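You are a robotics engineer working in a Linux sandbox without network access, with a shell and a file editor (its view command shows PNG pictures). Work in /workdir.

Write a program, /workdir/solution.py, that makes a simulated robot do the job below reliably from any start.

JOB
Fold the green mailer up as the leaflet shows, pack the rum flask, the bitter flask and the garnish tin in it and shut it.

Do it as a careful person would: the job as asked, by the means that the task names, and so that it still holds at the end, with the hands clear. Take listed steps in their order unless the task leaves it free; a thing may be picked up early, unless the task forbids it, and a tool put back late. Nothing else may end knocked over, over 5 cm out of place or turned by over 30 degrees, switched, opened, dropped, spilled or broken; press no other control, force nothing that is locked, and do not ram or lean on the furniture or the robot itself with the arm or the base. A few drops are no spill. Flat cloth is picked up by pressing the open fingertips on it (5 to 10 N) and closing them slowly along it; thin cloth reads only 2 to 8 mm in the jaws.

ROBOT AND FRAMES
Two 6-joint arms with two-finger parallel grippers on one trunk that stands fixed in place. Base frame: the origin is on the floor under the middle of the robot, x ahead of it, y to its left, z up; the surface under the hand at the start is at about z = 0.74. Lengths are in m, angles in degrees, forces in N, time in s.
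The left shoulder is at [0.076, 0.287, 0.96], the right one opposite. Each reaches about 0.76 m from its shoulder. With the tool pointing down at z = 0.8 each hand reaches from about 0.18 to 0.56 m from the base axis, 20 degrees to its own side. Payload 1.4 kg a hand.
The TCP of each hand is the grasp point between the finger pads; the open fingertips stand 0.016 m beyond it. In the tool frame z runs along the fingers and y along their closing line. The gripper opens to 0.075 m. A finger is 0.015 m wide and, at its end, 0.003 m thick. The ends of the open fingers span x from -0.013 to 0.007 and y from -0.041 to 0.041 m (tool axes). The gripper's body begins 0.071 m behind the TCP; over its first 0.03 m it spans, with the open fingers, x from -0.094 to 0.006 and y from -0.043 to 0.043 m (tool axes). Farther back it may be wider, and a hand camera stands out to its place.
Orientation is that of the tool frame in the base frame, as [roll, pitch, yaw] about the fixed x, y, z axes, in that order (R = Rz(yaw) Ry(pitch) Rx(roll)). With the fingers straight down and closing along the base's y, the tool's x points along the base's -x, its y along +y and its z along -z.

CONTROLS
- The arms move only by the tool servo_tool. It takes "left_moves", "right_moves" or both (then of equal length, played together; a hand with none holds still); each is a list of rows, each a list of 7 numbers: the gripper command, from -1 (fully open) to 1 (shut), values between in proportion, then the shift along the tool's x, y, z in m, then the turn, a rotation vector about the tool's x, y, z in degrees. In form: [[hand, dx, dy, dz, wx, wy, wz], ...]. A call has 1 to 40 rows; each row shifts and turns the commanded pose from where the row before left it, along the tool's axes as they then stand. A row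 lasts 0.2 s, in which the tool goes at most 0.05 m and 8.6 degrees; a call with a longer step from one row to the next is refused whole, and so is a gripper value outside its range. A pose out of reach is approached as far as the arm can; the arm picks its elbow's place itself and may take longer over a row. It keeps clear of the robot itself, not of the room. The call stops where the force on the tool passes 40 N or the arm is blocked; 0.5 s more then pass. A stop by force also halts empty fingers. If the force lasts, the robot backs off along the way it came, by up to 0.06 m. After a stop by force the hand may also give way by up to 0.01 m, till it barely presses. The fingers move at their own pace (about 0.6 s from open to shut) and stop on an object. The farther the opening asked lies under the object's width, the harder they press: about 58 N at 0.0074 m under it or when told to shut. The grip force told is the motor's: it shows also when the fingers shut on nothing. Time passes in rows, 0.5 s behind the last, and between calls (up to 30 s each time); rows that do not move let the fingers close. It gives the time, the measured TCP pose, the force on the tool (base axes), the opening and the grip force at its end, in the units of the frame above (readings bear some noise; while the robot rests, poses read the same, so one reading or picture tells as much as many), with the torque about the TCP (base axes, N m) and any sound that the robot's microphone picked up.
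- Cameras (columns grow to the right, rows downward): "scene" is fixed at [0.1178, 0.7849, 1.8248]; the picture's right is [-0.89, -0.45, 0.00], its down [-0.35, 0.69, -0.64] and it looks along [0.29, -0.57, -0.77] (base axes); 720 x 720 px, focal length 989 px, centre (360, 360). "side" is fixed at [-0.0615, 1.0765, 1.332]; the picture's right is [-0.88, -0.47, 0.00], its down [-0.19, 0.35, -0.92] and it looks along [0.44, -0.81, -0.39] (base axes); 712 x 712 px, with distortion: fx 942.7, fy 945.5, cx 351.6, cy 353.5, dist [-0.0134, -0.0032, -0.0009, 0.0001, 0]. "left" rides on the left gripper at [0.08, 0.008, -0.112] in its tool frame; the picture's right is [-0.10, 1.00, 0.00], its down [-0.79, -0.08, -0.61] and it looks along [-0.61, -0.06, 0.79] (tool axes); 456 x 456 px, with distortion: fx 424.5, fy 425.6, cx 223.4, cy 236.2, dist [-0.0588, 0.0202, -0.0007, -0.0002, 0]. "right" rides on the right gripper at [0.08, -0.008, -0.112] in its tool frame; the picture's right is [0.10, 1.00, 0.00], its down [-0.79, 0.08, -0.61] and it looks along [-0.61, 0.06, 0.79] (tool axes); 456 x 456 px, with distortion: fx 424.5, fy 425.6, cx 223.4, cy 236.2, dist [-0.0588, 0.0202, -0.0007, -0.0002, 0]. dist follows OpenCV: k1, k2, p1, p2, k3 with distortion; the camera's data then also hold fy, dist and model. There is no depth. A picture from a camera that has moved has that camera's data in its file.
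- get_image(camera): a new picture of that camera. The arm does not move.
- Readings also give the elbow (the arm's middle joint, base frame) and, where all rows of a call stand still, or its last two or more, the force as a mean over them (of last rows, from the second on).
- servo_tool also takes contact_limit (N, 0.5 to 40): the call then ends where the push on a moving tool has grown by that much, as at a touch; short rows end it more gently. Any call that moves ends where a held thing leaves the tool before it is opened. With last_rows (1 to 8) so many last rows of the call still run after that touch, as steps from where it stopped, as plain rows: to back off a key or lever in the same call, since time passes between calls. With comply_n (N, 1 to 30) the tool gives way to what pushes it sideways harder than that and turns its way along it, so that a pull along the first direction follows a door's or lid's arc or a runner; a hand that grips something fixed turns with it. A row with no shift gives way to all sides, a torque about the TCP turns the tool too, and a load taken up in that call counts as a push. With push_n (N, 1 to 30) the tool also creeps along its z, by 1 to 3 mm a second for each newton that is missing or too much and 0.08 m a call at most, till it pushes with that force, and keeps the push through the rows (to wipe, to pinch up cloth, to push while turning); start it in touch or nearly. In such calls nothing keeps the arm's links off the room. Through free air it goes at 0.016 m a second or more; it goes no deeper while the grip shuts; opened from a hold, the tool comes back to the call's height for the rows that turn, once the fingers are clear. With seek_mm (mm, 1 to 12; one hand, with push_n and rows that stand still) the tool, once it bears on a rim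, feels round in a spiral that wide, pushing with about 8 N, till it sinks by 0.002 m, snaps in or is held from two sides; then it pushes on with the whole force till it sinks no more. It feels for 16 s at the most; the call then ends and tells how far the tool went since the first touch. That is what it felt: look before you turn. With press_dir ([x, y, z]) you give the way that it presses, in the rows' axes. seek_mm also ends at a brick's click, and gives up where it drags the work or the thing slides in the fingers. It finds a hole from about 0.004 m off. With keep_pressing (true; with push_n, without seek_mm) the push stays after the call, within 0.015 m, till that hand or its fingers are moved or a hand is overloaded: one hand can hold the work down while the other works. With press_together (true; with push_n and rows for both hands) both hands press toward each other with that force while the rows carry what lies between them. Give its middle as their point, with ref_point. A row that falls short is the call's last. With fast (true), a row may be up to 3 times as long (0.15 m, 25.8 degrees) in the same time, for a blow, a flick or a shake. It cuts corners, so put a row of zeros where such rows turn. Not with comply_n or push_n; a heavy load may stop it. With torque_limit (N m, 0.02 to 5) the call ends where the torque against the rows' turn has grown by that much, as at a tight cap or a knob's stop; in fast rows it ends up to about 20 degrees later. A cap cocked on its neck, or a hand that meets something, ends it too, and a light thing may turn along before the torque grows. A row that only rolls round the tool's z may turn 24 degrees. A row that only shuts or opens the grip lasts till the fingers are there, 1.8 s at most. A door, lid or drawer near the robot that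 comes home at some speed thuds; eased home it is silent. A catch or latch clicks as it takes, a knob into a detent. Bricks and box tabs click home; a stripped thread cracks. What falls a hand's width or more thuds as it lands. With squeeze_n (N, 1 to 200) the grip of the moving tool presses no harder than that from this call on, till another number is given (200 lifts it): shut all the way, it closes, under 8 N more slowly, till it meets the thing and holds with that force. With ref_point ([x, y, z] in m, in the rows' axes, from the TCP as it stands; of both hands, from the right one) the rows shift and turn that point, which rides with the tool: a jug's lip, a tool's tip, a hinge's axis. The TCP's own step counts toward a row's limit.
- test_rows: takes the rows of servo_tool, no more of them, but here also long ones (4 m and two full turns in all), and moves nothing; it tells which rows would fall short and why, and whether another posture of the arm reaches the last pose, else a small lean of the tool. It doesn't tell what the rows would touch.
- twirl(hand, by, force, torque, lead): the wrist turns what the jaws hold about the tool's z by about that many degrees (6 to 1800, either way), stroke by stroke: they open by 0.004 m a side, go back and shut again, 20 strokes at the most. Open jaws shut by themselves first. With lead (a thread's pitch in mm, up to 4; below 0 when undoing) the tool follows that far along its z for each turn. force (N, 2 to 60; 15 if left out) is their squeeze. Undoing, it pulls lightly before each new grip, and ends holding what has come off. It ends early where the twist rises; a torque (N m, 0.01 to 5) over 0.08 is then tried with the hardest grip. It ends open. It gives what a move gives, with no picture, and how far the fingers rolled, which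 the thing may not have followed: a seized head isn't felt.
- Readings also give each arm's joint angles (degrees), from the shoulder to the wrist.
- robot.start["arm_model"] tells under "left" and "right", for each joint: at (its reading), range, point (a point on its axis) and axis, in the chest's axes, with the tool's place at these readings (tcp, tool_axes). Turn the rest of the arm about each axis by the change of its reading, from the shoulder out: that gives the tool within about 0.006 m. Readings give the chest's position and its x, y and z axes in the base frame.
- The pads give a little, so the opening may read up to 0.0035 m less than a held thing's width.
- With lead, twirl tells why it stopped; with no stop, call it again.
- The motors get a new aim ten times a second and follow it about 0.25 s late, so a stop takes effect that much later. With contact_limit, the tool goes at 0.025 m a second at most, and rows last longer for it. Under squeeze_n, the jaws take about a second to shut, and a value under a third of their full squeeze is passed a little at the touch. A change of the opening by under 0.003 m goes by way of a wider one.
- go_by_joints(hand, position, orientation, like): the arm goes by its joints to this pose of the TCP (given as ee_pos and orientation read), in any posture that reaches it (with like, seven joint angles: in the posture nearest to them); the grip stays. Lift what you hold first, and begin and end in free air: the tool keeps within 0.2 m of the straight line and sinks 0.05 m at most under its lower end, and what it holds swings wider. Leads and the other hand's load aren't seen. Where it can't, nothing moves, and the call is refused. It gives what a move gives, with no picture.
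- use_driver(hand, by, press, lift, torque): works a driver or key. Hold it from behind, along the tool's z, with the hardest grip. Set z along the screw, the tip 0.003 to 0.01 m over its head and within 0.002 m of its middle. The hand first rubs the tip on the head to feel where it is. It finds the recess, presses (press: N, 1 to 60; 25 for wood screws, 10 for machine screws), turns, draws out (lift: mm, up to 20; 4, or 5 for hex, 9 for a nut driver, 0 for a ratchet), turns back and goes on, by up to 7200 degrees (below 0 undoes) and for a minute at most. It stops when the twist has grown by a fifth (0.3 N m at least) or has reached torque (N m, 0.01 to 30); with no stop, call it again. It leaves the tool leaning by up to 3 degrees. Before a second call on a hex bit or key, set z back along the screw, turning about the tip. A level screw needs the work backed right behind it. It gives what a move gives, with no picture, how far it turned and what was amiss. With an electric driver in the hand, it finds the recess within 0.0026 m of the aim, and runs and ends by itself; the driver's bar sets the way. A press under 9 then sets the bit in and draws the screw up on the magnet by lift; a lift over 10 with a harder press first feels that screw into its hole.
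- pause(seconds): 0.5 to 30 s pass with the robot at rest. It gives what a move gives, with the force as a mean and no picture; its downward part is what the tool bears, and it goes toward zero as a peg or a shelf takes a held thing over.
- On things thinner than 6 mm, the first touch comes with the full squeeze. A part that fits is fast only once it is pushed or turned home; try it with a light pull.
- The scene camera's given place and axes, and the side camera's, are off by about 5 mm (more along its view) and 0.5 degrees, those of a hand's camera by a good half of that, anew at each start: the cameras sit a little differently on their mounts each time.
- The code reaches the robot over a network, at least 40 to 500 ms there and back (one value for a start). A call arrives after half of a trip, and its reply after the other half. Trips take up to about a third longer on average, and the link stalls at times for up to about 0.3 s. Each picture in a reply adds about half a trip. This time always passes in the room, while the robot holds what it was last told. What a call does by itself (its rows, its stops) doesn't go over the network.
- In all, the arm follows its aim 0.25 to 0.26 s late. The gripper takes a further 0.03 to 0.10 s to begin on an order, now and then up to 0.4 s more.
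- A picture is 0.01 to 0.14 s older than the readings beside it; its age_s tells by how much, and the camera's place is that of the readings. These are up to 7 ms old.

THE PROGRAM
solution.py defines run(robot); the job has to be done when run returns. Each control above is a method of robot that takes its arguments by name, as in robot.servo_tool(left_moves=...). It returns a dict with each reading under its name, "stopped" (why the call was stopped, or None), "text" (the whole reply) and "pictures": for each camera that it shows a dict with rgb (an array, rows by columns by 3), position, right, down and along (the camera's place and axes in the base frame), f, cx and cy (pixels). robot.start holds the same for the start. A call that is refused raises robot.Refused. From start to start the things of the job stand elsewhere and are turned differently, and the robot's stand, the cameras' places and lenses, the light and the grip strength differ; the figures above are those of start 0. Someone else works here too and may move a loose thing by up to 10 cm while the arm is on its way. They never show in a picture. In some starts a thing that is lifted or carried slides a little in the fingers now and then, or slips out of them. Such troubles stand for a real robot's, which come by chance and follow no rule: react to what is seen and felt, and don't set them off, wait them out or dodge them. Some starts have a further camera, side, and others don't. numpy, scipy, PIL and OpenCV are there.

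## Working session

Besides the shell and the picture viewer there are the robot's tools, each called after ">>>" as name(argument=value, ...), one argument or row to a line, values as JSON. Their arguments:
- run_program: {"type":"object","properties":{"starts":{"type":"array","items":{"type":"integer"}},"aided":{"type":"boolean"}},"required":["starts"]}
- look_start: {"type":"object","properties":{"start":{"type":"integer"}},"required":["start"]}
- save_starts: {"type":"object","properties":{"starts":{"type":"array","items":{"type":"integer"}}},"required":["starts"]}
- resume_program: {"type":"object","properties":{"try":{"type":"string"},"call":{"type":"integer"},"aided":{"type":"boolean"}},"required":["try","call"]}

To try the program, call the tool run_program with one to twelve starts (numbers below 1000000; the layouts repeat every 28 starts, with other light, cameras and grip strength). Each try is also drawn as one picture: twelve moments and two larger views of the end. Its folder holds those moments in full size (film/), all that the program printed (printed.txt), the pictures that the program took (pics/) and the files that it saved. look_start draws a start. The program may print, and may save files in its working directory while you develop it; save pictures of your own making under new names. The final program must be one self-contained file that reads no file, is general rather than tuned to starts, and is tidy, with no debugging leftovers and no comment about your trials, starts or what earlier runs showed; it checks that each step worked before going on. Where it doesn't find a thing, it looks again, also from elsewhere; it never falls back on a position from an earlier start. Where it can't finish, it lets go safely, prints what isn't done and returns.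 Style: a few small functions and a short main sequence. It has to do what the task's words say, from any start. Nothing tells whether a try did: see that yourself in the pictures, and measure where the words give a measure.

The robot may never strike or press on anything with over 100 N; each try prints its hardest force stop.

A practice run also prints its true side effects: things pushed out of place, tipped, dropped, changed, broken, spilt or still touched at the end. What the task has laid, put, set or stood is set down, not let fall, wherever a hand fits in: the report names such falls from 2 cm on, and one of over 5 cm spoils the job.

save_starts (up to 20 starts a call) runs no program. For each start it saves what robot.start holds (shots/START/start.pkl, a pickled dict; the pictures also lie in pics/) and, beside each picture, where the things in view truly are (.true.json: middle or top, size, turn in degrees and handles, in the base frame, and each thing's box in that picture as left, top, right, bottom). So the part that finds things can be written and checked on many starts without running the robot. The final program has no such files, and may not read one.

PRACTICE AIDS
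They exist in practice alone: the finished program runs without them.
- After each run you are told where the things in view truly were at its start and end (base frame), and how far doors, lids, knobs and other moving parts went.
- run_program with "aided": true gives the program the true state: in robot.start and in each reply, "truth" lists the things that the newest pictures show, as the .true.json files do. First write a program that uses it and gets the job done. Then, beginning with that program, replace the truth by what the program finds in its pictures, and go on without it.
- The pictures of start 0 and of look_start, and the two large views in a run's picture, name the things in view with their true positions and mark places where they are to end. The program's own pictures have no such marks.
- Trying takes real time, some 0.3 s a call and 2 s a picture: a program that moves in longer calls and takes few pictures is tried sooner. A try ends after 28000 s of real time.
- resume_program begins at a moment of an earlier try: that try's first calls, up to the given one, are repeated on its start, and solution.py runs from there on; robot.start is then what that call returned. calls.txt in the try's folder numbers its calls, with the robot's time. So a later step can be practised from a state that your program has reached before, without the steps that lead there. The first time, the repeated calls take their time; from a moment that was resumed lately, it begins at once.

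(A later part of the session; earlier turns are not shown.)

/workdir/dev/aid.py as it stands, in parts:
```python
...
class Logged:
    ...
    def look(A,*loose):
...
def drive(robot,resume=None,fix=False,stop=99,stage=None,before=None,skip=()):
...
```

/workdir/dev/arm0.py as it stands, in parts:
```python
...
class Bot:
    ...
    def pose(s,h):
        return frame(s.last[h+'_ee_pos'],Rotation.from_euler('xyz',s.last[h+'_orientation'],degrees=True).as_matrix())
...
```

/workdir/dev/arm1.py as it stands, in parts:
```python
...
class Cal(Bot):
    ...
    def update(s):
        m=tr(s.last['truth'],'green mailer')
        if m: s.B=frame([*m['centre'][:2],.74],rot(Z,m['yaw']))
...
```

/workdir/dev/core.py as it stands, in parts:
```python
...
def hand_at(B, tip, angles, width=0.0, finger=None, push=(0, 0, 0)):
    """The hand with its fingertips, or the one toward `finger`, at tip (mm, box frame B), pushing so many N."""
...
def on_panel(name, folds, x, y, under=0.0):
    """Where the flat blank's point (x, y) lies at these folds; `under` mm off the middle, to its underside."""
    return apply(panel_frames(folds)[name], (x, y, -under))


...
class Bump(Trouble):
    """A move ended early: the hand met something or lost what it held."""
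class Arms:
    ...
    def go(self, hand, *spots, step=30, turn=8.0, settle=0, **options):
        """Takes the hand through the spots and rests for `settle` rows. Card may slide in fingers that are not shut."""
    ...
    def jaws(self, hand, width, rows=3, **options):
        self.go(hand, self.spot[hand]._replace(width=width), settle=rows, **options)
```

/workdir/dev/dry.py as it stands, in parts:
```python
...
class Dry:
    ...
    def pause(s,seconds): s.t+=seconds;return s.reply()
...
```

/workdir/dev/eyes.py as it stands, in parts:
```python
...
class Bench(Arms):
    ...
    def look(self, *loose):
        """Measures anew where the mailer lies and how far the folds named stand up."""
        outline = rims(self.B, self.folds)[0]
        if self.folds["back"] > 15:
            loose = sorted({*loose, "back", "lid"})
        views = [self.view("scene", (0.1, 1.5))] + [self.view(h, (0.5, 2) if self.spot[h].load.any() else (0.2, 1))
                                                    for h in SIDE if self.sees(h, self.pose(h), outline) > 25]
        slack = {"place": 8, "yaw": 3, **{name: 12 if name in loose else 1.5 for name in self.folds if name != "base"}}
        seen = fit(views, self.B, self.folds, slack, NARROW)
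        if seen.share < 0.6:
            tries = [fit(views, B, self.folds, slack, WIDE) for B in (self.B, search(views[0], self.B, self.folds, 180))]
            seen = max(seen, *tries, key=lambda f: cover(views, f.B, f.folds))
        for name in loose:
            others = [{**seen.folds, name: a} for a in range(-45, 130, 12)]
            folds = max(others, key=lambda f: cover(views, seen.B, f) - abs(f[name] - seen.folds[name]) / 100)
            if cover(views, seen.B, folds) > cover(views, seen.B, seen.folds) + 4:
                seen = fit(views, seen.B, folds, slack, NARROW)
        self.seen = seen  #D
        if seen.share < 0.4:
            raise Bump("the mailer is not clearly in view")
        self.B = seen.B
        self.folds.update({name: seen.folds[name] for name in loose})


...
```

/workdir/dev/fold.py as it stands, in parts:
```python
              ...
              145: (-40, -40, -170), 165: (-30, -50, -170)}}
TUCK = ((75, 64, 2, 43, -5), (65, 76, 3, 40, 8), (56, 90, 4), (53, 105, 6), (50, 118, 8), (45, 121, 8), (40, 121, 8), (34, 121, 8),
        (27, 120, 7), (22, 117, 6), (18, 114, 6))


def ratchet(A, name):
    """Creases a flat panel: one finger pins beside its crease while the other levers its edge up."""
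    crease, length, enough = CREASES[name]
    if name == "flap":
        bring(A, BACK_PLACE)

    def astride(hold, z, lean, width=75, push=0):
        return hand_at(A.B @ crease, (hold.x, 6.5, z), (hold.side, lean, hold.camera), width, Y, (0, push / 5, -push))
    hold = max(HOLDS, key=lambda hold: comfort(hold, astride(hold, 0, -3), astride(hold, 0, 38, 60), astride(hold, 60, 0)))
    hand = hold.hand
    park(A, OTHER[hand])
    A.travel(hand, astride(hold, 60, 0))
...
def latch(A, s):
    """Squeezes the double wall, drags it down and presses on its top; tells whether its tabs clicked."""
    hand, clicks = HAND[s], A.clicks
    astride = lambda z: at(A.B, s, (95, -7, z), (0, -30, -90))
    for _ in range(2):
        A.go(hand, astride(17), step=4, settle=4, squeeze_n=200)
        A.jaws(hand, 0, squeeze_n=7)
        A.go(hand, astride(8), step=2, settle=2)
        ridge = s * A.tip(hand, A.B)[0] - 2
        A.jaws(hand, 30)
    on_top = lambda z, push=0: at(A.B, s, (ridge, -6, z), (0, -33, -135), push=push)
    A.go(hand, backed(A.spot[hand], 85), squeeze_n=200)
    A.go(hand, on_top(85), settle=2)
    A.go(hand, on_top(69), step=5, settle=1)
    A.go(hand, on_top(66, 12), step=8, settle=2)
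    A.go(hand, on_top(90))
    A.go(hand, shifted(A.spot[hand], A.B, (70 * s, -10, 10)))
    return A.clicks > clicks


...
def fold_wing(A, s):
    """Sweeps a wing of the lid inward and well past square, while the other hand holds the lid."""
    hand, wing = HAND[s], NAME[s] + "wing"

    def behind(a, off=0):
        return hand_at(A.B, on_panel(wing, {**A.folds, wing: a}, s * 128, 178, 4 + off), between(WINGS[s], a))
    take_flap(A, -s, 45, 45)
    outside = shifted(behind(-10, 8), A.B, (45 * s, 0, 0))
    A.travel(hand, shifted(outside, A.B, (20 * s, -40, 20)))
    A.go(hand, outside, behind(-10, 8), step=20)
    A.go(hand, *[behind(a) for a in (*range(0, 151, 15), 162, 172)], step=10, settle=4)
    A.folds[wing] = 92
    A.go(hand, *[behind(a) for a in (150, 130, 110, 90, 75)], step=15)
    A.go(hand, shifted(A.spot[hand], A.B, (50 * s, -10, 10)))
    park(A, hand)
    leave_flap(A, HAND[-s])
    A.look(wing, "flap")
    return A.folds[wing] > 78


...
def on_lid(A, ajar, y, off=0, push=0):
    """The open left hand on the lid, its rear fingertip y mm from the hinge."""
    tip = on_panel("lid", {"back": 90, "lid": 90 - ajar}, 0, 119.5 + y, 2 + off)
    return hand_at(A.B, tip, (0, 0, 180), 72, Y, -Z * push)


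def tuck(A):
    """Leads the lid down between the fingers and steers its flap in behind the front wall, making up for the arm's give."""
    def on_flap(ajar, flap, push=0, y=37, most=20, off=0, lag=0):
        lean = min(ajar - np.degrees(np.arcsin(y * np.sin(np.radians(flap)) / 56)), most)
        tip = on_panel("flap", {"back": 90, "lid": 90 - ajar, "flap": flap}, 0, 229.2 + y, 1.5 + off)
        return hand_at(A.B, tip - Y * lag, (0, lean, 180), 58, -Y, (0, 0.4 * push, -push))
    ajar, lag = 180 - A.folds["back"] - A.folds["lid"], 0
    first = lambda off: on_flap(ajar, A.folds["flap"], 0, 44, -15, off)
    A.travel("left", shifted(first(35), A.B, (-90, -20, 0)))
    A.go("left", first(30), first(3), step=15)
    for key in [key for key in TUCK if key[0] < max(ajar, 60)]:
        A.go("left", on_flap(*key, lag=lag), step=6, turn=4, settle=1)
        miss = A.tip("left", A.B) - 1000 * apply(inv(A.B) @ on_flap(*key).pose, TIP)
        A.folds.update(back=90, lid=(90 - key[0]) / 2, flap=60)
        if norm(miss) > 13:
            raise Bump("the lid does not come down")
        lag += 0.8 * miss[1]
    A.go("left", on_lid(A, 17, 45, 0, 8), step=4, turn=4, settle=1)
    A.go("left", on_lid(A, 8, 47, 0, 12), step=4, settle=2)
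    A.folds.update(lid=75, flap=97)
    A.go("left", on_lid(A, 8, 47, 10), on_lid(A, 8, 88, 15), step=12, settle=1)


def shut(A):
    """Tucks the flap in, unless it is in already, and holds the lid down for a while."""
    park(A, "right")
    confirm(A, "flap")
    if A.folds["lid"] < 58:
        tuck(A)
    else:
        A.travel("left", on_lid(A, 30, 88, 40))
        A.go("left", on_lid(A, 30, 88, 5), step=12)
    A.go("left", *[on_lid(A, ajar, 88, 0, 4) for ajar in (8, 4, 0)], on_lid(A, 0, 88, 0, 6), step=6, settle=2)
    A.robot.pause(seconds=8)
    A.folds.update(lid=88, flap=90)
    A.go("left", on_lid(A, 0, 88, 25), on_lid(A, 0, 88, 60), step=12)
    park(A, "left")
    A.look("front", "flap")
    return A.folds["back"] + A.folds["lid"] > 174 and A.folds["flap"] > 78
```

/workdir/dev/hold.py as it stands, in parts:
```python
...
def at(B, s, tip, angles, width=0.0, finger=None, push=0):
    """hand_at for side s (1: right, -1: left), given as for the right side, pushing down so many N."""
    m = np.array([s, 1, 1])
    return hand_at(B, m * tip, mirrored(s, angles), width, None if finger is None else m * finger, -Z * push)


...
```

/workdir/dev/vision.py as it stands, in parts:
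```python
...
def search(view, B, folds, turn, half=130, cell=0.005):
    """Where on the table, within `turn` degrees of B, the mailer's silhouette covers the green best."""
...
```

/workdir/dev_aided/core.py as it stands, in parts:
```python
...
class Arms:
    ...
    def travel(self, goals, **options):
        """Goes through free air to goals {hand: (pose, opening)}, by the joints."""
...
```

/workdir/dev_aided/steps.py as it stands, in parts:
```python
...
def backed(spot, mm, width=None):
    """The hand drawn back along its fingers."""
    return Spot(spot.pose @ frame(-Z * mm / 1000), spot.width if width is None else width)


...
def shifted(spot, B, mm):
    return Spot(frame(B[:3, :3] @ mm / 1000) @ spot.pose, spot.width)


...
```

```bash
cd /workdir; cp -r dev /tmp/dev_bak_1300; python3 - <<'E'
import re
p='dev/fold.py';s=open(p).read()
s=s.replace('''TUCK = ((75, 64, 2, 43, -5), (65, 76, 3, 40, 8), (56, 90, 4), (53, 105, 6), (50, 118, 8), (45, 121, 8), (40, 121, 8), (34, 121, 8),
        (27, 120, 7), (22, 117, 6), (18, 114, 6))
''','''CURL = ((78, 66, 83, 1, 43), (72, 80, 62, 2, 42), (70, 95, 52, 4), (68, 110, 52, 6), (65, 125, 57, 7), (55, 128, 55, 5), (45, 128, 53, 4))
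TUCK = ((35, 127, 51, 3), (27, 124, 47, 3, 39), (22, 120, 42, 3, 38), (18, 114, 37, 3, 37))
''')
old=s[s.index('def tuck(A):'):s.index('    A.go("left", on_lid(A, 17, 45, 0, 8)')]
new='''def tuck(A):
    """Squeezes the flap toward the lid between the fingers and leads both down, so that the flap goes in behind the front wall."""
    def astride(ajar, flap, slant, push, y=40, off=0):
        ajar = min(ajar, first)
        width = (y * np.sin(np.radians(flap)) + 2) / np.sin(np.radians(slant)) if flap > 85 else 58
        tip = on_panel("flap", {"back": 90, "lid": 90 - ajar, "flap": flap}, 0, 229.2 + y, 1.5 + off)
        return hand_at(A.B, tip, (0, ajar - slant, 180), width, -Y, (0, 0.3 * push, -push))

    def lead(keys):
        for key in keys:
            A.go("left", astride(*key), step=6, turn=4, settle=1)
            A.folds.update(back=90, lid=(90 - key[0]) / 2, flap=62)
            if norm(gap(A.pose("left"), A.spot["left"].pose)[3:]) > 13:
                raise Bump("the lid does not come down")
    first = 180 - A.folds["back"] - A.folds["lid"]
    above = lambda off: astride(first, min(A.folds["flap"], 80), first + 15, 0, 44, off)
    A.travel("left", shifted(above(35), A.B, (-90, -20, 0)))
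    A.go("left", above(30), above(3), step=15)
    lead(CURL)
    A.folds.update(lid=45, flap=125)
    A.look("flap")
    if A.folds["flap"] < 108:
        raise Bump("the tuck flap is not bent far enough")
    lead(TUCK)
'''
s=s.replace(old,new)
old=s[s.index('    astride = lambda z: at(A.B, s, (95, -7, z)'):s.index('    on_top = lambda z, push=0')]
new='''    astride = lambda z, width=0, push=0: at(A.B, s, (95, -7, z), (0, -30, -90), width, push=push)
    for push in (7, 9, 11, 13):
        A.go(hand, astride(18), step=4, settle=4, squeeze_n=200)
        A.jaws(hand, 0, squeeze_n=7)
        A.go(hand, astride(9, 0, push), step=2, settle=2)
        ridge = s * A.tip(hand, A.B)[0] - 2
        A.go(hand, astride(12, 30), astride(20, 30), step=4, settle=1)
        if A.clicks > clicks:
            break
'''
s=s.replace(old,new)
s=s.replace('A.go(hand, backed(A.spot[hand], 85), squeeze_n=200)','A.go(hand, backed(A.spot[hand], 72), squeeze_n=200)')
open(p,'w').write(s)
E
grep -c "stopped in" runs/076_start{145,155,151,152,158}/log.txt; for s in 145 155 158; do grep -n -m1 "stopped in" runs/076_start$s/log.txt | cut -c1-40; done; grep "== stage 18" runs/070_start121/log.txt
cat > solution.py <<'E'
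import sys; sys.path[:0]=['/workdir/dev','/workdir']
from aid import *
def run(robot):
    drive(robot,resume=76,stage=18)
E
timeout 200 python3 dev/dry.py 11 | tail -8
```

```text
runs/076_start145/log.txt:9
runs/076_start155/log.txt:10
runs/076_start151/log.txt:3
runs/076_start152/log.txt:1
runs/076_start158/log.txt:3
51:#116 pinch:106 l[-31 -73 26]e[4 9 -3]
53:#105 pinch:106 l[-37 -77 24]e[-2 6 -6
86:#166 pinch:106 l[-34 -78 26]e[1 4 -1]
== stage 18 shut the lid call 525 t 1171
   fold_ear:137 rtrunk:-6 | ease:-1 | ltrunk:3
   fold_ear:138 rtrunk:-2
   fold_ear:136T ease:-4
   reach_behind_lid:94<stand_back:151T ease:2
   fold_wing:266 ease:-2
   fold_wing:267 r/rwing:2
   fold_wing:269 l/lwing:1
   crease_flap:280 ease:-1
```

```bash
cd /workdir; python3 - <<'E'
p='dev/fold.py';s=open(p).read()
s=s.replace('''        A.go(hand, astride(12, 30), astride(20, 30), step=4, settle=1)
''','''        A.jaws(hand, 30)
        A.go(hand, astride(22, 30), step=8, settle=1)
''')
open(p,'w').write(s)
E
grep -n "stopped in" runs/076_start{151,152}/log.txt | cut -c1-80;  grep -n "stopped in" runs/076_start{145,155}/log.txt | cut -c1-70 | head -14
```

```text
runs/076_start151/log.txt:90:#170 pinch:106 l[-35 -76 25]e[0 5 -2]F[0 0 2]w22.2 
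runs/076_start151/log.txt:127:#220 pinch:106 l[-44 -78 25]e[1 4 -2]F[-1 0 2]w22.
runs/076_start151/log.txt:239:#360 roll_side:198 l[-88 14 21]e[1 21 12]F[0 -3 3]
runs/076_start152/log.txt:127:#217 pinch:106 l[-45 -77 25]e[0 5 -2]F[0 -1 0]w19.
runs/076_start145/log.txt:51:#116 pinch:106 l[-31 -73 26]e[4 9 -3]F[0 
runs/076_start145/log.txt:52:#119 pinch:106 l[-33 -73 27]e[2 8 -2]F[-1
runs/076_start145/log.txt:54:#123 pinch:108 l[-33 -70 33]e[2 -11 -6]F[
runs/076_start145/log.txt:90:#173 pinch:106 l[-31 -77 23]e[4 5 -4]F[-2
runs/076_start145/log.txt:125:#222 pinch:106 l[-36 -77 22]e[-1 4 -5]F[
runs/076_start145/log.txt:162:#272 pinch:106 l[-47 -80 26]e[-2 2 -1]F[
runs/076_start145/log.txt:233:#359 roll_side:198 r[72 17 77]e[-5 21 61
runs/076_start145/log.txt:234:While trying to roll the right wall: sto
runs/076_start145/log.txt:367:#538 pinch:106 l[-33 -79 25]e[2 3 -2]F[1
runs/076_start155/log.txt:53:#105 pinch:106 l[-37 -77 24]e[-2 6 -6]F[-
runs/076_start155/log.txt:145:#228 pinch:106 l[-45 -72 27]e[0 10 -1]F[
runs/076_start155/log.txt:221:#320 roll_side:198 r[70 2 82]e[-8 6 66]F
runs/076_start155/log.txt:222:While trying to roll the right wall: sto
runs/076_start155/log.txt:234:#338 pinch:104 l[-45 -82 25]e[0 2 1]F[-2
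```

>>> resume_program(
  try="076_start152",
  call=509,
  aided=true,
)

```text
start 152: the program ran to its end; ended at 1138 s after 117 calls; force stops 0; side effects: none; picture: runs/077_start152/film.png
truly, at the start (base frame, m): green mailer middle [0.47, 0.171, 0.741], turned -60.0 degrees; rum flask middle [0.461, -0.303, 0.76], turned 105.0 degrees; green mailer inside top [0.473, 0.173, 0.743], turned -60.0 degrees; bitter flask middle [0.438, -0.214, 0.76], turned 101.0 degrees; garnish tin middle [0.415, -0.125, 0.759], turned 108.0 degrees; green mailer front wall middle [0.394, 0.127, 0.741], turned to 0.0 degrees (shut 90.0, open 0.0); green mailer left front ear middle [0.334, 0.231, 0.741], turned to -0.0 degrees (shut 90.0, open 0.0); green mailer right front ear middle [0.456, 0.024, 0.741], turned to -0.0 degrees (shut 90.0, open 0.0); goods board middle [0.438, -0.214, 0.745], turned 15.0 degrees; green mailer left outer wall middle [0.404, 0.283, 0.741], turned to -0.0 degrees (shut 90.0, open 0.0); green mailer left wall top middle [0.386, 0.313, 0.741], turned to 0.0 degrees (shut 90.0, open 0.0); green mailer right outer wall middle [0.535, 0.059, 0.741], turned to -0.0 degrees (shut 90.0, open 0.0); green mailer left inner wall middle [0.369, 0.343, 0.741], turned to 0.0 degrees (shut 90.0, open 0.0); green mailer back wall middle [0.546, 0.216, 0.741], turned to -0.0 degrees (shut 90.0, open 0.0); green mailer right wall top middle [0.553, 0.029, 0.741], turned to 0.0 degrees (shut 90.0, open 0.0); green mailer left back ear middle [0.484, 0.318, 0.741], turned to 0.0 degrees (shut 90.0, open 0.0)
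truly, at the end (base frame, m): green mailer middle [0.344, 0.169, 0.741], turned -81.0 degrees; rum flask middle [0.339, 0.227, 0.753], turned 99.0 degrees; green mailer inside top [0.348, 0.169, 0.743], turned -81.0 degrees; bitter flask middle [0.35, 0.177, 0.753], turned 97.0 degrees; garnish tin middle [0.359, 0.116, 0.752], turned 98.0 degrees; goods board middle [0.439, -0.213, 0.745], turned 15.0 degrees; green mailer left lid wing middle [0.335, 0.257, 0.837], turned to 86.9 degrees (shut 90.0, open 0.0); green mailer left wall top middle [0.33, 0.263, 0.804], turned to 92.6 degrees (shut 90.0, open 0.0); green mailer left outer wall middle [0.329, 0.266, 0.773], turned to 89.6 degrees (shut 90.0, open 0.0); green mailer left front ear middle [0.297, 0.258, 0.773], turned to 89.5 degrees (shut 90.0, open 0.0); green mailer left inner wall middle [0.33, 0.259, 0.773], turned to 86.7 degrees (shut 90.0, open 0.0); green mailer left back ear middle [0.36, 0.267, 0.771], turned to 89.5 degrees (shut 90.0, open 0.0); green mailer tuck flap middle [0.312, 0.164, 0.882], turned to 81.6 degrees (shut 90.0, open 0.0); green mailer lid middle [0.368, 0.172, 0.85], turned to 33.7 degrees (shut 90.0, open 0.0); green mailer front wall middle [0.287, 0.16, 0.773], turned to 86.8 degrees (shut 90.0, open 0.0); green mailer right lid wing middle [0.362, 0.083, 0.837], turned to 89.7 degrees (shut 90.0, open 0.0)
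truly, parts that move: green mailer front wall turns from 90 (shut) to 0 (open) degrees: 0 at the start, 0 to 89.2 on the way, 86.8 at the end; green mailer left front ear turns from 90 (shut) to 0 (open) degrees: -0 at the start, -0 to 167.8 on the way, 89.5 at the end; green mailer right front ear turns from 90 (shut) to 0 (open) degrees: -0 at the start, -0 to 163.6 on the way, 89.5 at the end; green mailer left outer wall turns from 90 (shut) to 0 (open) degrees: -0 at the start, -0.1 to 90.5 on the way, 89.6 at the end; green mailer left wall top turns from 90 (shut) to 0 (open) degrees: 0 at the start, -0.1 to 98.1 on the way, 92.6 at the end; green mailer right outer wall turns from 90 (shut) to 0 (open) degrees: -0 at the start, -0 to 90.4 on the way, 89.6 at the end; green mailer left inner wall turns from 90 (shut) to 0 (open) degrees: 0 at the start, 0 to 109.1 on the way, 86.7 at the end; green mailer back wall turns from 90 (shut) to 0 (open) degrees: -0 at the start, -0.1 to 157 on the way, 91.2 at the end
While trying to shut the lid: the lid does not come down.
While trying to shut the lid: the lid does not come down.
While trying to shut the lid: the lid does not come down.
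While trying to shut the lid: the lid does not come down.
TROUBLE 18 could not shut the lid
```

```bash
cd /workdir; cut -c1-190 runs/077_start152/log.txt | head -60
```

```text
resume at 509 
== stage 18 shut the lid call 510 t 930
  look shut:329 v3 n795 sh0.95 err[0.3 0.4 0.6] bk:88>88(1)/88 lid:1>1(1)/1 flap:49>49(1)/49 !lbkE:94>94(1)/90
#514 tuck:312 l[-90 57 238]e[0 -2 0]F[-2 -2 -1]w57.7 bk=88 flap=49 lfrE=90 lbkE=90 lwing=87 louter=90 ltop=93 linner=87 rwing=90 
#515 tuck:313 l[-1 57 215]e[-1 -1 0]F[5 4 2]w57.7 lid=2 rbkE=90 rtop=92 rinner=87 
#516 lead:306 l[0 23 186]e[0 3 2]F[1 1 1]w57.6 fr=88 bk=90 lid=12 flap=68 
#517 lead:306 l[-1 9 161]e[-1 0 1]F[-3 -2 2]w57.7 lid=17 flap=79 router=90 
#518 lead:306 l[-1 7 144]e[-1 0 1]F[-1 -2 4]w52.7 lid=19 flap=95 
#519 lead:306 l[-2 11 132]e[-2 2 -2]F[3 2 5]w49.1 lid=20 flap=115 
#520 lead:306 l[-2 13 126]e[-2 3 -1]F[2 2 5]w41.5 flap=130 
#521 lead:306 l[-1 4 117]e[-1 3 0]F[2 3 3]w41.8 lid=30 flap=132 
#522 lead:306 l[0 2 107]e[0 8 2]F[3 3 3]w34.9 lid=32 flap=146 box[0 -7 1|0 0 0] 
  look tuck:316 v3 n438 sh0.95 err[0.2 0.4 0.4] bk:90>89(1)/91 lid:45>34(2)/30 flap:125>121(5)/141 !rtop:88>88(1)/92
#526 lead:306 l[0 -2 98]e[0 11 5]F[3 3 4]w43.8 flap=138 box[0 -9 1|0 0 0] 
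#527 lead:306 l[0 -4 90]e[0 11 7]F[-3 1 6]w45.4 lid=38 box[0 -9 1|0 0 0] 
#528 lead:306 l[0 -4 85]e[0 13 9]F[1 1 8]w52.4 flap=129 box[0 -9 1|0 0 0] 
While trying to shut the lid: the lid does not come down.
#529 get_clear:20 l[0 -3 87]e[0 1 1]F[2 2 -1]w72.4 lid=24 flap=83 box[0 -10 1|0 0 0] 
#530 get_clear:21 l[-2 -24 170]e[-2 0 -1]F[-1 -1 -2]w72.4 lid=19 flap=81 box[1 -13 1|0 0 -1] 
#531 get_clear:20 r[332 -280 184]e[-1 -3 -1]F[1 2 1]w75.1 rfrE=90 box[0 -13 1|0 0 -1] 
#532 get_clear:21 r[350 -295 266]e[-2 -2 -2]F[-2 0 -2]w75.1 box[0 -13 1|0 0 -1] 
#533  l[-352 37 185]e[-1 -3 1]F[-1 1 1]w74.6 box[1 -14 0|0 0 -1] 
#534  r[333 -276 184]e[-1 -2 -2]F[1 1 1]w75.1 box[0 -13 0|0 0 -1] 
  look  v3 n800 sh0.86 err[-0.4 -0.1 0.0] fr:90>90(1)/? bk:90>91(0)/? lid:34>19(1)/19 flap:62>82(1)/81 !lbkE:94>94(2)/90 !rtop:88>88(1)/92
  look shut:329 v3 n905 sh0.91 err[-0.2 -0.8 -0.1] bk:91>92(0)/? lid:19>18(1)/19 flap:82>82(1)/81 !lbkE:94>94(2)/90 !rtop:88>88(1)/92
#541 tuck:312 l[-91 -24 206]e[-1 -2 2]F[-3 -1 -1]w58.1 
#542 tuck:313 l[0 2 174]e[0 -2 1]F[0 0 1]w58.1 
#543 lead:306 l[0 4 179]e[0 -1 0]F[-3 -2 -1]w58.1 
#544 lead:306 l[0 8 158]e[0 1 0]F[-1 -1 0]w58.1 
#545 lead:306 l[0 9 143]e[0 1 -1]F[-3 -3 1]w52.9 flap=98 
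#546 lead:306 l[1 12 130]e[1 3 -4]F[-1 -1 0]w49.9 lid=22 flap=117 
#547 lead:306 l[0 11 125]e[0 2 -3]F[3 2 2]w41.5 lid=24 flap=130 
#548 lead:306 l[1 3 115]e[1 2 -1]F[2 2 2]w41.0 lid=32 flap=133 
#549 lead:306 l[0 -2 107]e[0 5 2]F[3 1 3]w42.4 lid=36 flap=135 box[-1 -3 1|0 0 -1] 
  look tuck:316 v3 n440 sh0.93 err[-0.6 -0.6 0.5] bk:90>90(1)/91 lid:45>38(1)/36 flap:125>121(5)/135 !rtop:88>88(1)/92
#553 lead:306 l[1 -5 97]e[1 7 4]F[3 3 5]w41.7 lid=44 flap=138 
#554 lead:306 l[0 -10 88]e[0 6 5]F[2 0 6]w45.7 lid=52 flap=134 box[0 -3 1|0 1 0] 
#555 lead:306 l[0 -12 82]e[0 5 5]F[0 -1 6]w53.8 lid=55 flap=128 box[0 -3 1|0 1 -1] 
#556 lead:306 l[0 -10 76]e[0 7 5]F[3 1 6]w63.1 flap=124 box[0 -4 1|0 1 -1] 
#557 tuck:320 l[0 -10 81]e[0 12 1]F[-3 1 7]w70.5 lid=52 box[0 -4 1|0 0 -1] 
#558 tuck:321 l[0 -13 74]e[0 13 1]F[3 3 15]w70.7 lid=64 lwing=88 box[0 -5 1|0 0 0] 
#559 tuck:323 l[0 -60 95]e[0 4 2]F[2 3 2]w69.9 lid=49 flap=107 box[0 -46 1|0 0 -1] 
#560 shut:335 l[-5 -65 80]e[-5 2 13]F[5 -3 39]w70.9 lid=60 flap=99 box[0 -45 1|0 1 -1] 
#562 shut:338 l[-2 -68 127]e[-2 0 1]F[-4 -1 -1]w69.8 lid=36 flap=85 box[-1 -45 1|0 0 -1] 
#563 shut:339 l[-353 46 184]e[-1 -2 0]F[0 -1 -1]w75.0 lid=31 flap=82 lwing=86 box[-33 -17 0|0 0 -18] 
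  look shut:340 v3 n903 sh0.68 err[0.6 -1.2 179.4] fr:90>87(0)/87 bk:90>83(1)/? lid:88>29(2)/31 flap:90>95(1)/82 !lbkE:94>94(1)/90
#567 shut:328 r[-427 101 183]e[1 2 -2]F[1 2 -1]w75.1 box[0 -1 0|0 0 -179] 
  look shut:329 v3 n869 sh0.56 err[1.5 -0.9 179.3] bk:83>86(1)/? lid:29>21(2)/31 flap:95>107(1)/82 !lbkE:94>94(1)/90
#571 tuck:312 l[-44 -18 216]e[46 -2 9]F[1 -3 0]w57.8 box[2 -1 1|1 1 -179] 
#572 tuck:312 l[-88 -14 210]e[2 1 2]F[1 3 -1]w57.8 box[2 -1 1|1 0 -180] 
#573 tuck:313 l[1 12 178]e[1 3 2]F[-2 0 1]w57.8 box[1 -1 1|0 0 -179] 
#574 lead:306 l[2 14 182]e[2 3 1]F[-1 -2 1]w57.8 box[1 -1 1|0 0 -179] 
#575 lead:306 l[2 15 159]e[2 6 0]F[0 -1 1]w57.8 box[1 -1 1|-1 0 -179] 
#576 lead:306 l[3 19 140]e[3 12 -4]F[-1 -1 1]w54.0 lid=34 flap=88 box[1 -1 1|-1 0 -179] 
#577 lead:306 l[6 25 128]e[6 16 -5]F[-1 2 0]w50.8 lid=39 box[1 -1 1|-1 0 -179] 
While trying to shut the lid: the lid does not come down.
#578 get_clear:20 l[6 26 130]e[0 1 2]F[-1 -1 -1]w70.8 lid=37 flap=86 box[1 -1 1|-1 0 -179] 
#579 get_clear:21 l[7 37 218]e[1 2 1]F[1 0 -2]w70.8 lid=34 flap=82 box[1 -1 1|-1 0 -179] 
#580 get_clear:20 r[-426 103 181]e[1 3 -2]F[-2 -2 1]w75.1 box[1 -1 1|-1 0 -179] 
#581 get_clear:21 r[-451 106 265]e[0 2 -1]F[0 -2 0]w75.1 box[1 -1 1|-1 0 -179] 
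```

```bash
cd /workdir; for r in 070 071 072 073; do echo "== $r"; sed -n '/== stage 18/,$p' runs/${r}_start121/log.txt | cut -c1-130 | sed -n 2,19p; done; grep -h -E "fold_wing:(266|267|269|270) " runs/076*/log.txt | grep -o -E "[lr]wing=[0-9]+" | tr '\n' ' '
```

```text
== 070
  look shut:291 v3 n674 sh0.94 err[1.1 1.7 -0.3] bk:87>87(1)/? lid:1>1(1)/? flap:49>49(2)/? !lbkE:94>94(1)/90 !router:83>85(1)/90 
#529 shut:293 l[-91 63 239]e[-1 2 1]F[-2 -2 -2]w58.0 
#530 shut:294 l[-1 60 214]e[-1 1 -1]F[5 3 2]w58.0 
#531 shut:296 l[-2 3 155]e[-2 3 1]F[-5 -4 2]w58.1 bk=91 lid=22 flap=80 
#532 shut:298 l[-3 3 106]e[-3 3 0]F[-2 -5 7]w58.2 lid=36 flap=124 
#533 shut:298 l[-1 6 88]e[-1 14 -1]F[2 3 6]w58.2 flap=135 
#534 shut:298 l[1 0 77]e[1 18 7]F[2 4 4]w58.2 lid=33 flap=120 box[-1 -9 1|0 0 -1] 
#535 shut:299 l[-1 -3 87]e[-1 19 8]F[-3 -1 19]w72.5 lid=16 flap=87 box[0 -10 1|-1 0 0] 
#536 shut:300 l[-2 -5 82]e[-2 21 9]F[1 0 27]w72.5 box[0 -10 1|0 0 0] 
#537 shut:301 l[0 -56 94]e[0 8 1]F[3 2 1]w70.4 lid=13 flap=79 box[0 -67 1|0 0 0] 
#538 shut:302 l[-1 -38 78]e[-1 29 12]F[-4 3 21]w71.6 lid=46 box[1 -63 25|-25 0 1] 
#540 shut:304 l[-1 -67 125]e[-1 1 -1]F[0 1 -1]w70.1 lid=16 flap=56 box[2 -73 1|0 0 1] 
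#541 shut:305 l[-421 6 185]e[-2 1 0]F[-1 2 0]w74.9 lwing=66 box[-18 -62 0|0 0 0] 
  look shut:306 v3 n576 sh0.69 err[1.1 0.0 -0.5] fr:88>91(1)/? bk:90>91(1)/? lid:90>25(1)/? !lbkE:94>94(1)/90 !lwing:90>91(1)/66 !
  look shut:291 v3 n599 sh0.86 err[0.2 0.2 -0.4] bk:91>90(1)/? lid:25>22(1)/? flap:90>58(2)/? !lbkE:94>94(1)/90 !lwing:90>90(1)/66
#548 shut:293 l[-92 -12 219]e[-2 0 0]F[2 2 0]w58.0 lid=20 
#549 shut:294 l[-1 2 189]e[-1 0 2]F[0 1 1]w58.0 
#550 shut:296 l[1 6 153]e[1 7 0]F[-3 -1 0]w58.0 flap=88 
== 071
  look shut:293 v3 n704 sh0.94 err[1.2 1.8 -0.2] bk:87>87(1)/? lid:1>1(1)/? flap:49>50(1)/? !lbkE:94>94(1)/90 !router:83>84(1)/90 
#533 shut:295 l[-419 2 184]e[-329 -57 -54]F[0 0 0]w57.9 lfrE=90 lbkE=90 lwing=89 louter=90 ltop=89 linner=90 rfrE=90 router=90 rto
       lwing=89 louter=90 ltop=89 linner=90 router=90 rtop=81 rinner=98
#537 shut:296 l[-329 7 190]e[-329 -50 -24]F[-2 4 1]w57.9 fr=88 bk=87 lid=2 flap=50 
       fr=88 bk=87 lid=2 flap=50 lwing=89 louter=90 ltop=89 linner=90
#541 shut:298 l[-301 -55 147]e[-301 -54 -7]F[0 -2 1]w57.9 
       fr=88 bk=87 lid=2 flap=50 lwing=89 louter=90 ltop=89 linner=90
#545 shut:300 l[-283 -54 96]e[-283 -54 -11]F[-1 -1 1]w57.9 
       fr=88 bk=87 lid=2 flap=50 lwing=89 louter=90 ltop=89 linner=90
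#549 shut:300 l[-279 -70 85]e[-279 -62 -3]F[-1 3 -1]w57.9 
       fr=88 bk=87 lid=2 flap=50 lwing=89 louter=90 ltop=89 linner=90
TROUBLE 18 enough
== end 18 call 553
== 072
  look shut:293 v3 n698 sh0.95 err[1.3 1.6 -0.2] bk:87>87(1)/? lid:1>2(1)/? flap:49>50(1)/50 !lbkE:94>94(1)/90 !rwing:83>83(1)/88 
#532 shut:295 l[-91 60 238]e[-1 2 0]F[4 4 2]w57.6 fr=88 bk=87 lid=2 flap=50 lbkE=90 lwing=89 louter=90 ltop=89 linner=90 rwing=88 
       fr=88 bk=87 lid=2 flap=50 lwing=89 louter=90 ltop=89 linner=90 rwing=88 rtop=81 rinner=98
#536 shut:296 l[-2 58 214]e[-2 0 0]F[4 4 2]w57.6 router=90 
       bk=87 lid=2 flap=50 lwing=89 louter=90 ltop=89 linner=90 rwing=88 router=90 rtop=81 rinner=98
#540 shut:298 l[-1 2 155]e[-1 3 1]F[-4 -4 2]w58.0 bk=91 lid=21 flap=81 
       fr=88 bk=91 lid=21 flap=81 lwing=89 louter=90 ltop=89 linner=90 rwing=88 router=90 rtop=81 rinner=98
#544 shut:300 l[-4 1 107]e[-4 1 0]F[-2 -5 5]w57.9 lid=38 flap=122 
       fr=88 bk=91 lid=38 flap=122 lwing=89 louter=90 ltop=89 linner=90 rwing=88 router=90 rtop=81
#548 shut:300 l[-4 -6 89]e[-4 2 0]F[3 -1 9]w58.4 lid=53 flap=126 
       fr=88 bk=91 lid=53 flap=126 lwing=89 louter=90 ltop=89 linner=90 rwing=88 router=90 rtop=81
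#552 shut:300 l[-2 -13 72]e[-2 5 1]F[1 0 4]w58.0 lid=68 
       fr=88 bk=91 lid=68 flap=126 lwing=89 louter=90 ltop=89 linner=90 rwing=89 router=90 rtop=81 rinner=98
#556 shut:301 l[-2 -18 79]e[-2 4 0]F[-4 -2 6]w70.2 flap=106 rfrE=90 
       fr=88 bk=91 lid=67 flap=106 lwing=89 louter=90 ltop=89 linner=90 rwing=88 router=90 rtop=81 rinner=98
#560 shut:302 l[-1 -22 72]e[-1 4 -1]F[-1 1 10]w70.5 lid=78 flap=101 
       fr=88 bk=91 lid=78 flap=101 lwing=89 louter=90 ltop=89 rwing=89 router=90 rtop=81
TROUBLE 18 enough
== 073
  look shut:317 v3 n701 sh0.95 err[1.2 1.6 -0.2] bk:87>87(1)/? lid:1>1(1)/? flap:49>50(1)/50 !lbkE:94>94(1)/90 !rwing:83>83(1)/88 
#532 tuck:299 l[-91 60 239]e[-1 2 1]F[1 2 1]w57.6 fr=88 bk=87 lid=2 flap=50 lbkE=90 lwing=89 louter=90 ltop=89 linner=90 rwing=88 
#533 tuck:300 l[-1 58 214]e[-1 0 0]F[5 3 2]w57.6 router=90 
#534 tuck:302 l[0 22 184]e[0 7 1]F[1 0 2]w58.2 bk=90 lid=12 flap=69 
#535 tuck:302 l[-2 -1 155]e[-2 5 1]F[-5 -4 2]w57.9 lid=23 flap=78 
#536 tuck:302 l[-3 -12 129]e[-3 1 1]F[-3 -5 2]w58.6 lid=34 flap=87 rfrE=90 
#537 tuck:302 l[-4 -10 119]e[-4 -2 2]F[1 -2 7]w58.7 lid=39 flap=97 
#538 tuck:302 l[-4 1 108]e[-4 1 0]F[-2 -5 4]w58.7 flap=118 
#539 tuck:302 l[-3 0 101]e[-3 3 0]F[-3 -2 5]w58.4 lid=44 flap=124 
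#540 tuck:302 l[-3 -4 95]e[-3 5 0]F[2 1 6]w58.4 lid=50 
While trying to shut the lid: test.
#541 get_clear:20 l[-4 -5 96]e[-1 -1 1]F[-1 -2 0]w74.9 lid=43 flap=111 
#542 get_clear:21 l[-4 1 185]e[-1 0 0]F[-4 -3 -1]w74.9 lid=23 flap=68 
#543 get_clear:20 r[327 -296 183]e[0 1 -1]F[-1 -1 0]w75.1 
#544 get_clear:21 r[347 -313 265]e[1 1 -2]F[-4 -2 -3]w75.1 
#545  l[-418 5 185]e[-1 1 1]F[0 1 2]w74.9 
#546  r[327 -295 185]e[0 1 0]F[1 0 1]w75.1 
  look  v3 n685 sh0.92 err[0.8 0.6 -0.6] fr:88>90(1)/? bk:90>91(1)/? lid:22>22(1)/? flap:60>69(1)/68 !lbkE:94>94(1)/90 !rwing:83>8
rwing=91 lwing=90 rwing=90 lwing=90 rwing=91 lwing=90 rwing=92 lwing=86 rwing=90 lwing=87 rwing=91 lwing=89 rwing=90 lwing=88 rwing=89 lwing=87 rwing=90 lwing=88 rwing=92 lwing=86 
```

```bash
cd /workdir; grep -n -A14 "^def search" dev/vision.py; python3 - <<'E'
p='dev/fold.py';s=open(p).read()
old=s[s.index('CURL = '):s.index('\n\n\ndef ratchet')]
s=s.replace(old,'''CURL = ((78, 66, 58, 43, 1), (72, 80, 58, 42, 2), (70, 95, 53, 40, 4), (68, 108, 48), (62, 113, 48), (55, 115, 48), (45, 116, 48))
TUCK = ((35, 117, 48), (27, 117, 53, 38), (22, 116, 58, 37), (18, 113, 58, 37))''')
old=s[s.index('def tuck(A):'):s.index('def shut(A):')]
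new='''def tuck(A):
    """Squeezes the flap toward the lid between the fingers and leads both down, so that the flap goes in behind the front wall."""
    def astride(ajar, flap, width, y=40, push=6, off=0):
        ajar, slant = min(ajar, first), np.degrees(np.arcsin((y * np.sin(np.radians(flap)) + 2) / width))
        tip = on_panel("flap", {"back": 90, "lid": 90 - ajar, "flap": flap}, 0, 229.2 + y, 1.5 + off)
        return hand_at(A.B, tip, (0, min(ajar - slant, 0.75 * flap - 54), 180), width, -Y, (0, 0.3 * push, -push))

    def lead(*spots):
        for spot in spots:
            A.go("left", spot, step=6, turn=4, settle=2)
            if norm(gap(A.pose("left"), spot.pose)[3:]) > 12:
                raise Bump("the lid does not come down")
    first = 180 - A.folds["back"] - A.folds["lid"]
    above = lambda off: astride(first, A.folds["flap"], 58, 44, 0, off)
    A.travel("left", shifted(above(35), A.B, (-90, -20, 0)))
    A.go("left", above(30), above(3), step=15)
    lead(*[astride(*key) for key in CURL])
    A.folds.update(back=90, lid=43, flap=118)
    A.look("flap")
    if A.folds["flap"] < 106:
        raise Bump("the tuck flap is not bent far enough")
    lead(*[astride(*key) for key in TUCK], on_lid(A, 17, 45, 0, 8), on_lid(A, 8, 47, 0, 12))
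    A.folds.update(lid=75, flap=97)
    A.go("left", on_lid(A, 8, 47, 10), on_lid(A, 8, 88, 15), step=12, settle=1)


'''
s=s.replace(old,new)
s=s.replace('A.go("left", on_lid(A, 0, 88, 25), on_lid(A, 0, 88, 60), step=12)','A.go("left", on_lid(A, 0, 88, 25), on_lid(A, 0, 88, 125), step=15)')
s=s.replace('''162, 172)], step=10, settle=4)
''','''162, 172)], step=10, settle=2)
    A.robot.pause(seconds=7)
''')
open(p,'w').write(s)
p='dev/eyes.py';s=open(p).read()
s=s.replace('search(views[0], self.B, self.folds, 180))]','search(views[0], self.B, self.folds, 75))]')
open(p,'w').write(s)
E
```

```text
136:def search(view, B, folds, turn, half=130, cell=0.005):
137-    """Where on the table, within `turn` degrees of B, the mailer's silhouette covers the green best."""
138-    seen = top_view(view, (2 * view.green - 1) * view.clear, B[:3, 3], half, cell)
139-    eye, found = view.pose[:3, 3], []
140-    for yaw in np.arange(-turn, turn + 1, 4):
141-        turned = B @ frame(R=rot(Z, yaw))
142-        rays = rims(turned, folds)[0] - eye
143-        shadow = eye + rays * (TABLE - eye[2]) / rays[:, 2:]
144-        score = cv2.filter2D(seen, -1, drawn((161, 161), (shadow - B[:3, 3])[:, :2] / cell + 80), borderType=cv2.BORDER_CONSTANT)
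145-        _, best, _, spot = cv2.minMaxLoc(score)
146-        found.append((best, frame([*(np.array(spot) - half) * cell, 0]) @ turned))
147-    return max(found, key=lambda f: f[0])[1]
```

>>> resume_program(
  try="076_start152",
  call=509,
  aided=true,
)

```text
start 152: the program ran to its end; ended at 982 s after 31 calls; force stops 0; side effects: none; picture: runs/078_start152/film.png
truly, at the start (base frame, m): green mailer middle [0.47, 0.171, 0.741], turned -60.0 degrees; rum flask middle [0.461, -0.303, 0.76], turned 105.0 degrees; green mailer inside top [0.473, 0.173, 0.743], turned -60.0 degrees; bitter flask middle [0.438, -0.214, 0.76], turned 101.0 degrees; garnish tin middle [0.415, -0.125, 0.759], turned 108.0 degrees; green mailer front wall middle [0.394, 0.127, 0.741], turned to 0.0 degrees (shut 90.0, open 0.0); green mailer left front ear middle [0.334, 0.231, 0.741], turned to -0.0 degrees (shut 90.0, open 0.0); green mailer right front ear middle [0.456, 0.024, 0.741], turned to -0.0 degrees (shut 90.0, open 0.0); goods board middle [0.438, -0.214, 0.745], turned 15.0 degrees; green mailer left outer wall middle [0.404, 0.283, 0.741], turned to -0.0 degrees (shut 90.0, open 0.0); green mailer left wall top middle [0.386, 0.313, 0.741], turned to 0.0 degrees (shut 90.0, open 0.0); green mailer right outer wall middle [0.535, 0.059, 0.741], turned to -0.0 degrees (shut 90.0, open 0.0); green mailer left inner wall middle [0.369, 0.343, 0.741], turned to 0.0 degrees (shut 90.0, open 0.0); green mailer back wall middle [0.546, 0.216, 0.741], turned to -0.0 degrees (shut 90.0, open 0.0); green mailer right wall top middle [0.553, 0.029, 0.741], turned to 0.0 degrees (shut 90.0, open 0.0); green mailer left back ear middle [0.484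, 0.318, 0.741], turned to 0.0 degrees (shut 90.0, open 0.0)
truly, at the end (base frame, m): green mailer middle [0.383, 0.151, 0.741], turned -63.0 degrees; bitter flask middle [0.381, 0.16, 0.753], turned 114.0 degrees; garnish tin middle [0.408, 0.104, 0.752], turned 116.0 degrees; goods board middle [0.439, -0.213, 0.745], turned 15.0 degrees; green mailer left wall top middle [0.34, 0.236, 0.804], turned to 92.7 degrees (shut 90.0, open 0.0); green mailer left outer wall middle [0.339, 0.239, 0.773], turned to 89.6 degrees (shut 90.0, open 0.0); green mailer left inner wall middle [0.342, 0.232, 0.773], turned to 86.7 degrees (shut 90.0, open 0.0); green mailer left lid wing middle [0.344, 0.229, 0.779], turned to 89.0 degrees (shut 90.0, open 0.0); green mailer left front ear middle [0.31, 0.22, 0.774], turned to 89.5 degrees (shut 90.0, open 0.0); green mailer right front ear middle [0.395, 0.051, 0.774], turned to 89.5 degrees (shut 90.0, open 0.0); green mailer right wall top middle [0.426, 0.066, 0.804], turned to 92.3 degrees (shut 90.0, open 0.0); green mailer lid middle [0.383, 0.151, 0.802], turned to 91.0 degrees (shut 90.0, open 0.0); green mailer right outer wall middle [0.428, 0.063, 0.773], turned to 89.6 degrees (shut 90.0, open 0.0); green mailer back wall middle [0.433, 0.176, 0.773], turned to 91.2 degrees (shut 90.0, open 0.0); green mailer right inner wall middle [0.424, 0.069, 0.773], turned to 87.0 degrees (shut 90.0, open 0.0); green mailer right lid wing middle [0.423, 0.074, 0.779], turned to 90.1 degrees (shut 90.0, open 0.0)
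truly, parts that move: green mailer front wall turns from 90 (shut) to 0 (open) degrees: 0 at the start, 0 to 88.3 on the way, 84.7 at the end; green mailer left front ear turns from 90 (shut) to 0 (open) degrees: -0 at the start, -0 to 89.5 on the way, 89.5 at the end; green mailer right front ear turns from 90 (shut) to 0 (open) degrees: -0 at the start, -0 to 89.5 on the way, 89.5 at the end; green mailer left outer wall turns from 90 (shut) to 0 (open) degrees: -0 at the start, -0 to 89.6 on the way, 89.6 at the end; green mailer left wall top turns from 90 (shut) to 0 (open) degrees: 0 at the start, 0 to 92.8 on the way, 92.7 at the end; green mailer right outer wall turns from 90 (shut) to 0 (open) degrees: -0 at the start, -0 to 89.6 on the way, 89.6 at the end; green mailer left inner wall turns from 90 (shut) to 0 (open) degrees: 0 at the start, 0 to 86.7 on the way, 86.7 at the end; green mailer back wall turns from 90 (shut) to 0 (open) degrees: -0 at the start, -0 to 91.2 on the way, 91.2 at the end
```

```bash
cd /workdir; cut -c1-170 runs/078_start152/log.txt | head -40
```

```text
resume at 509 
== stage 18 shut the lid call 510 t 930
  look shut:326 v3 n786 sh0.95 err[0.0 0.3 0.4] bk:88>88(1)/88 lid:1>1(1)/1 flap:49>49(1)/49 !rtop:88>88(1)/92
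#514 tuck:311 l[-90 57 238]e[0 -2 -1]F[3 3 2]w57.9 fr=88 bk=88 flap=49 lwing=87 louter=90 ltop=93 linner=87 rwing=90 rtop=92 rinner=87 
#515 tuck:312 l[-1 57 215]e[-1 -1 -1]F[3 3 1]w57.9 lid=2 router=90 
#516 lead:306 l[-1 23 186]e[-1 2 1]F[-3 -1 1]w57.8 bk=90 lid=12 flap=67 
#517 lead:306 l[-1 10 162]e[-1 1 1]F[-3 -2 2]w57.9 lid=17 flap=80 
#518 lead:306 l[-1 7 145]e[-1 0 1]F[0 -1 5]w52.7 lid=18 flap=94 
#519 lead:306 l[-2 11 135]e[-2 4 -2]F[5 4 3]w48.2 lid=17 flap=117 box[0 -3 0|0 0 0] 
#520 lead:306 l[-1 7 126]e[-1 4 -1]F[3 2 5]w48.2 lid=21 flap=122 box[0 -3 1|0 0 0] 
#521 lead:306 l[-1 1 119]e[-1 5 -1]F[2 2 4]w48.0 lid=28 flap=124 box[0 -3 1|0 0 0] 
#522 lead:306 l[-2 -8 108]e[-2 4 1]F[1 0 5]w48.1 lid=38 box[0 -3 1|0 0 0] 
  look tuck:315 v3 n450 sh0.96 err[-0.4 0.2 0.3] bk:90>90(1)/91 lid:43>40(1)/38 flap:118>119(1)/124 !rtop:88>88(1)/92
#526 lead:306 l[-1 -12 96]e[-1 5 2]F[2 0 5]w48.4 lid=48 
#527 lead:306 l[-1 -12 86]e[-1 5 2]F[3 0 7]w51.2 lid=56 
#528 lead:306 l[-2 -11 79]e[-2 5 3]F[1 -1 6]w58.1 lid=59 
#529 lead:306 l[-1 -13 73]e[-1 6 2]F[1 0 5]w58.4 lid=64 lwing=88 
#530 lead:306 l[-1 -19 79]e[-1 2 -1]F[-2 -2 8]w70.6 lid=69 flap=103 
#531 lead:306 l[-1 -23 71]e[-1 3 -2]F[0 1 11]w70.5 lid=80 flap=98 box[0 -3 0|0 0 0] 
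#532 tuck:320 l[0 -61 93]e[0 3 0]F[2 2 0]w70.5 fr=85 lid=68 flap=100 box[1 -13 1|0 0 -2] 
#533 shut:332 l[1 -67 64]e[1 0 -2]F[0 2 2]w70.5 lid=91 flap=89 box[1 -13 1|0 0 -2] 
#535 shut:335 l[0 -67 190]e[0 0 -1]F[-1 0 -1]w70.4 box[1 -13 0|0 0 -2] 
#536 shut:336 l[-352 37 184]e[-2 0 0]F[-1 2 2]w75.1 box[1 -13 0|0 0 -2] 
  look shut:337 v3 n781 sh0.91 err[0.3 0.8 0.1] fr:90>88(1)/? bk:90>91(0)/91 lid:88>88(1)/91 flap:90>90(12)/88 !rtop:88>88(1)/92
== end 19 call 540
```

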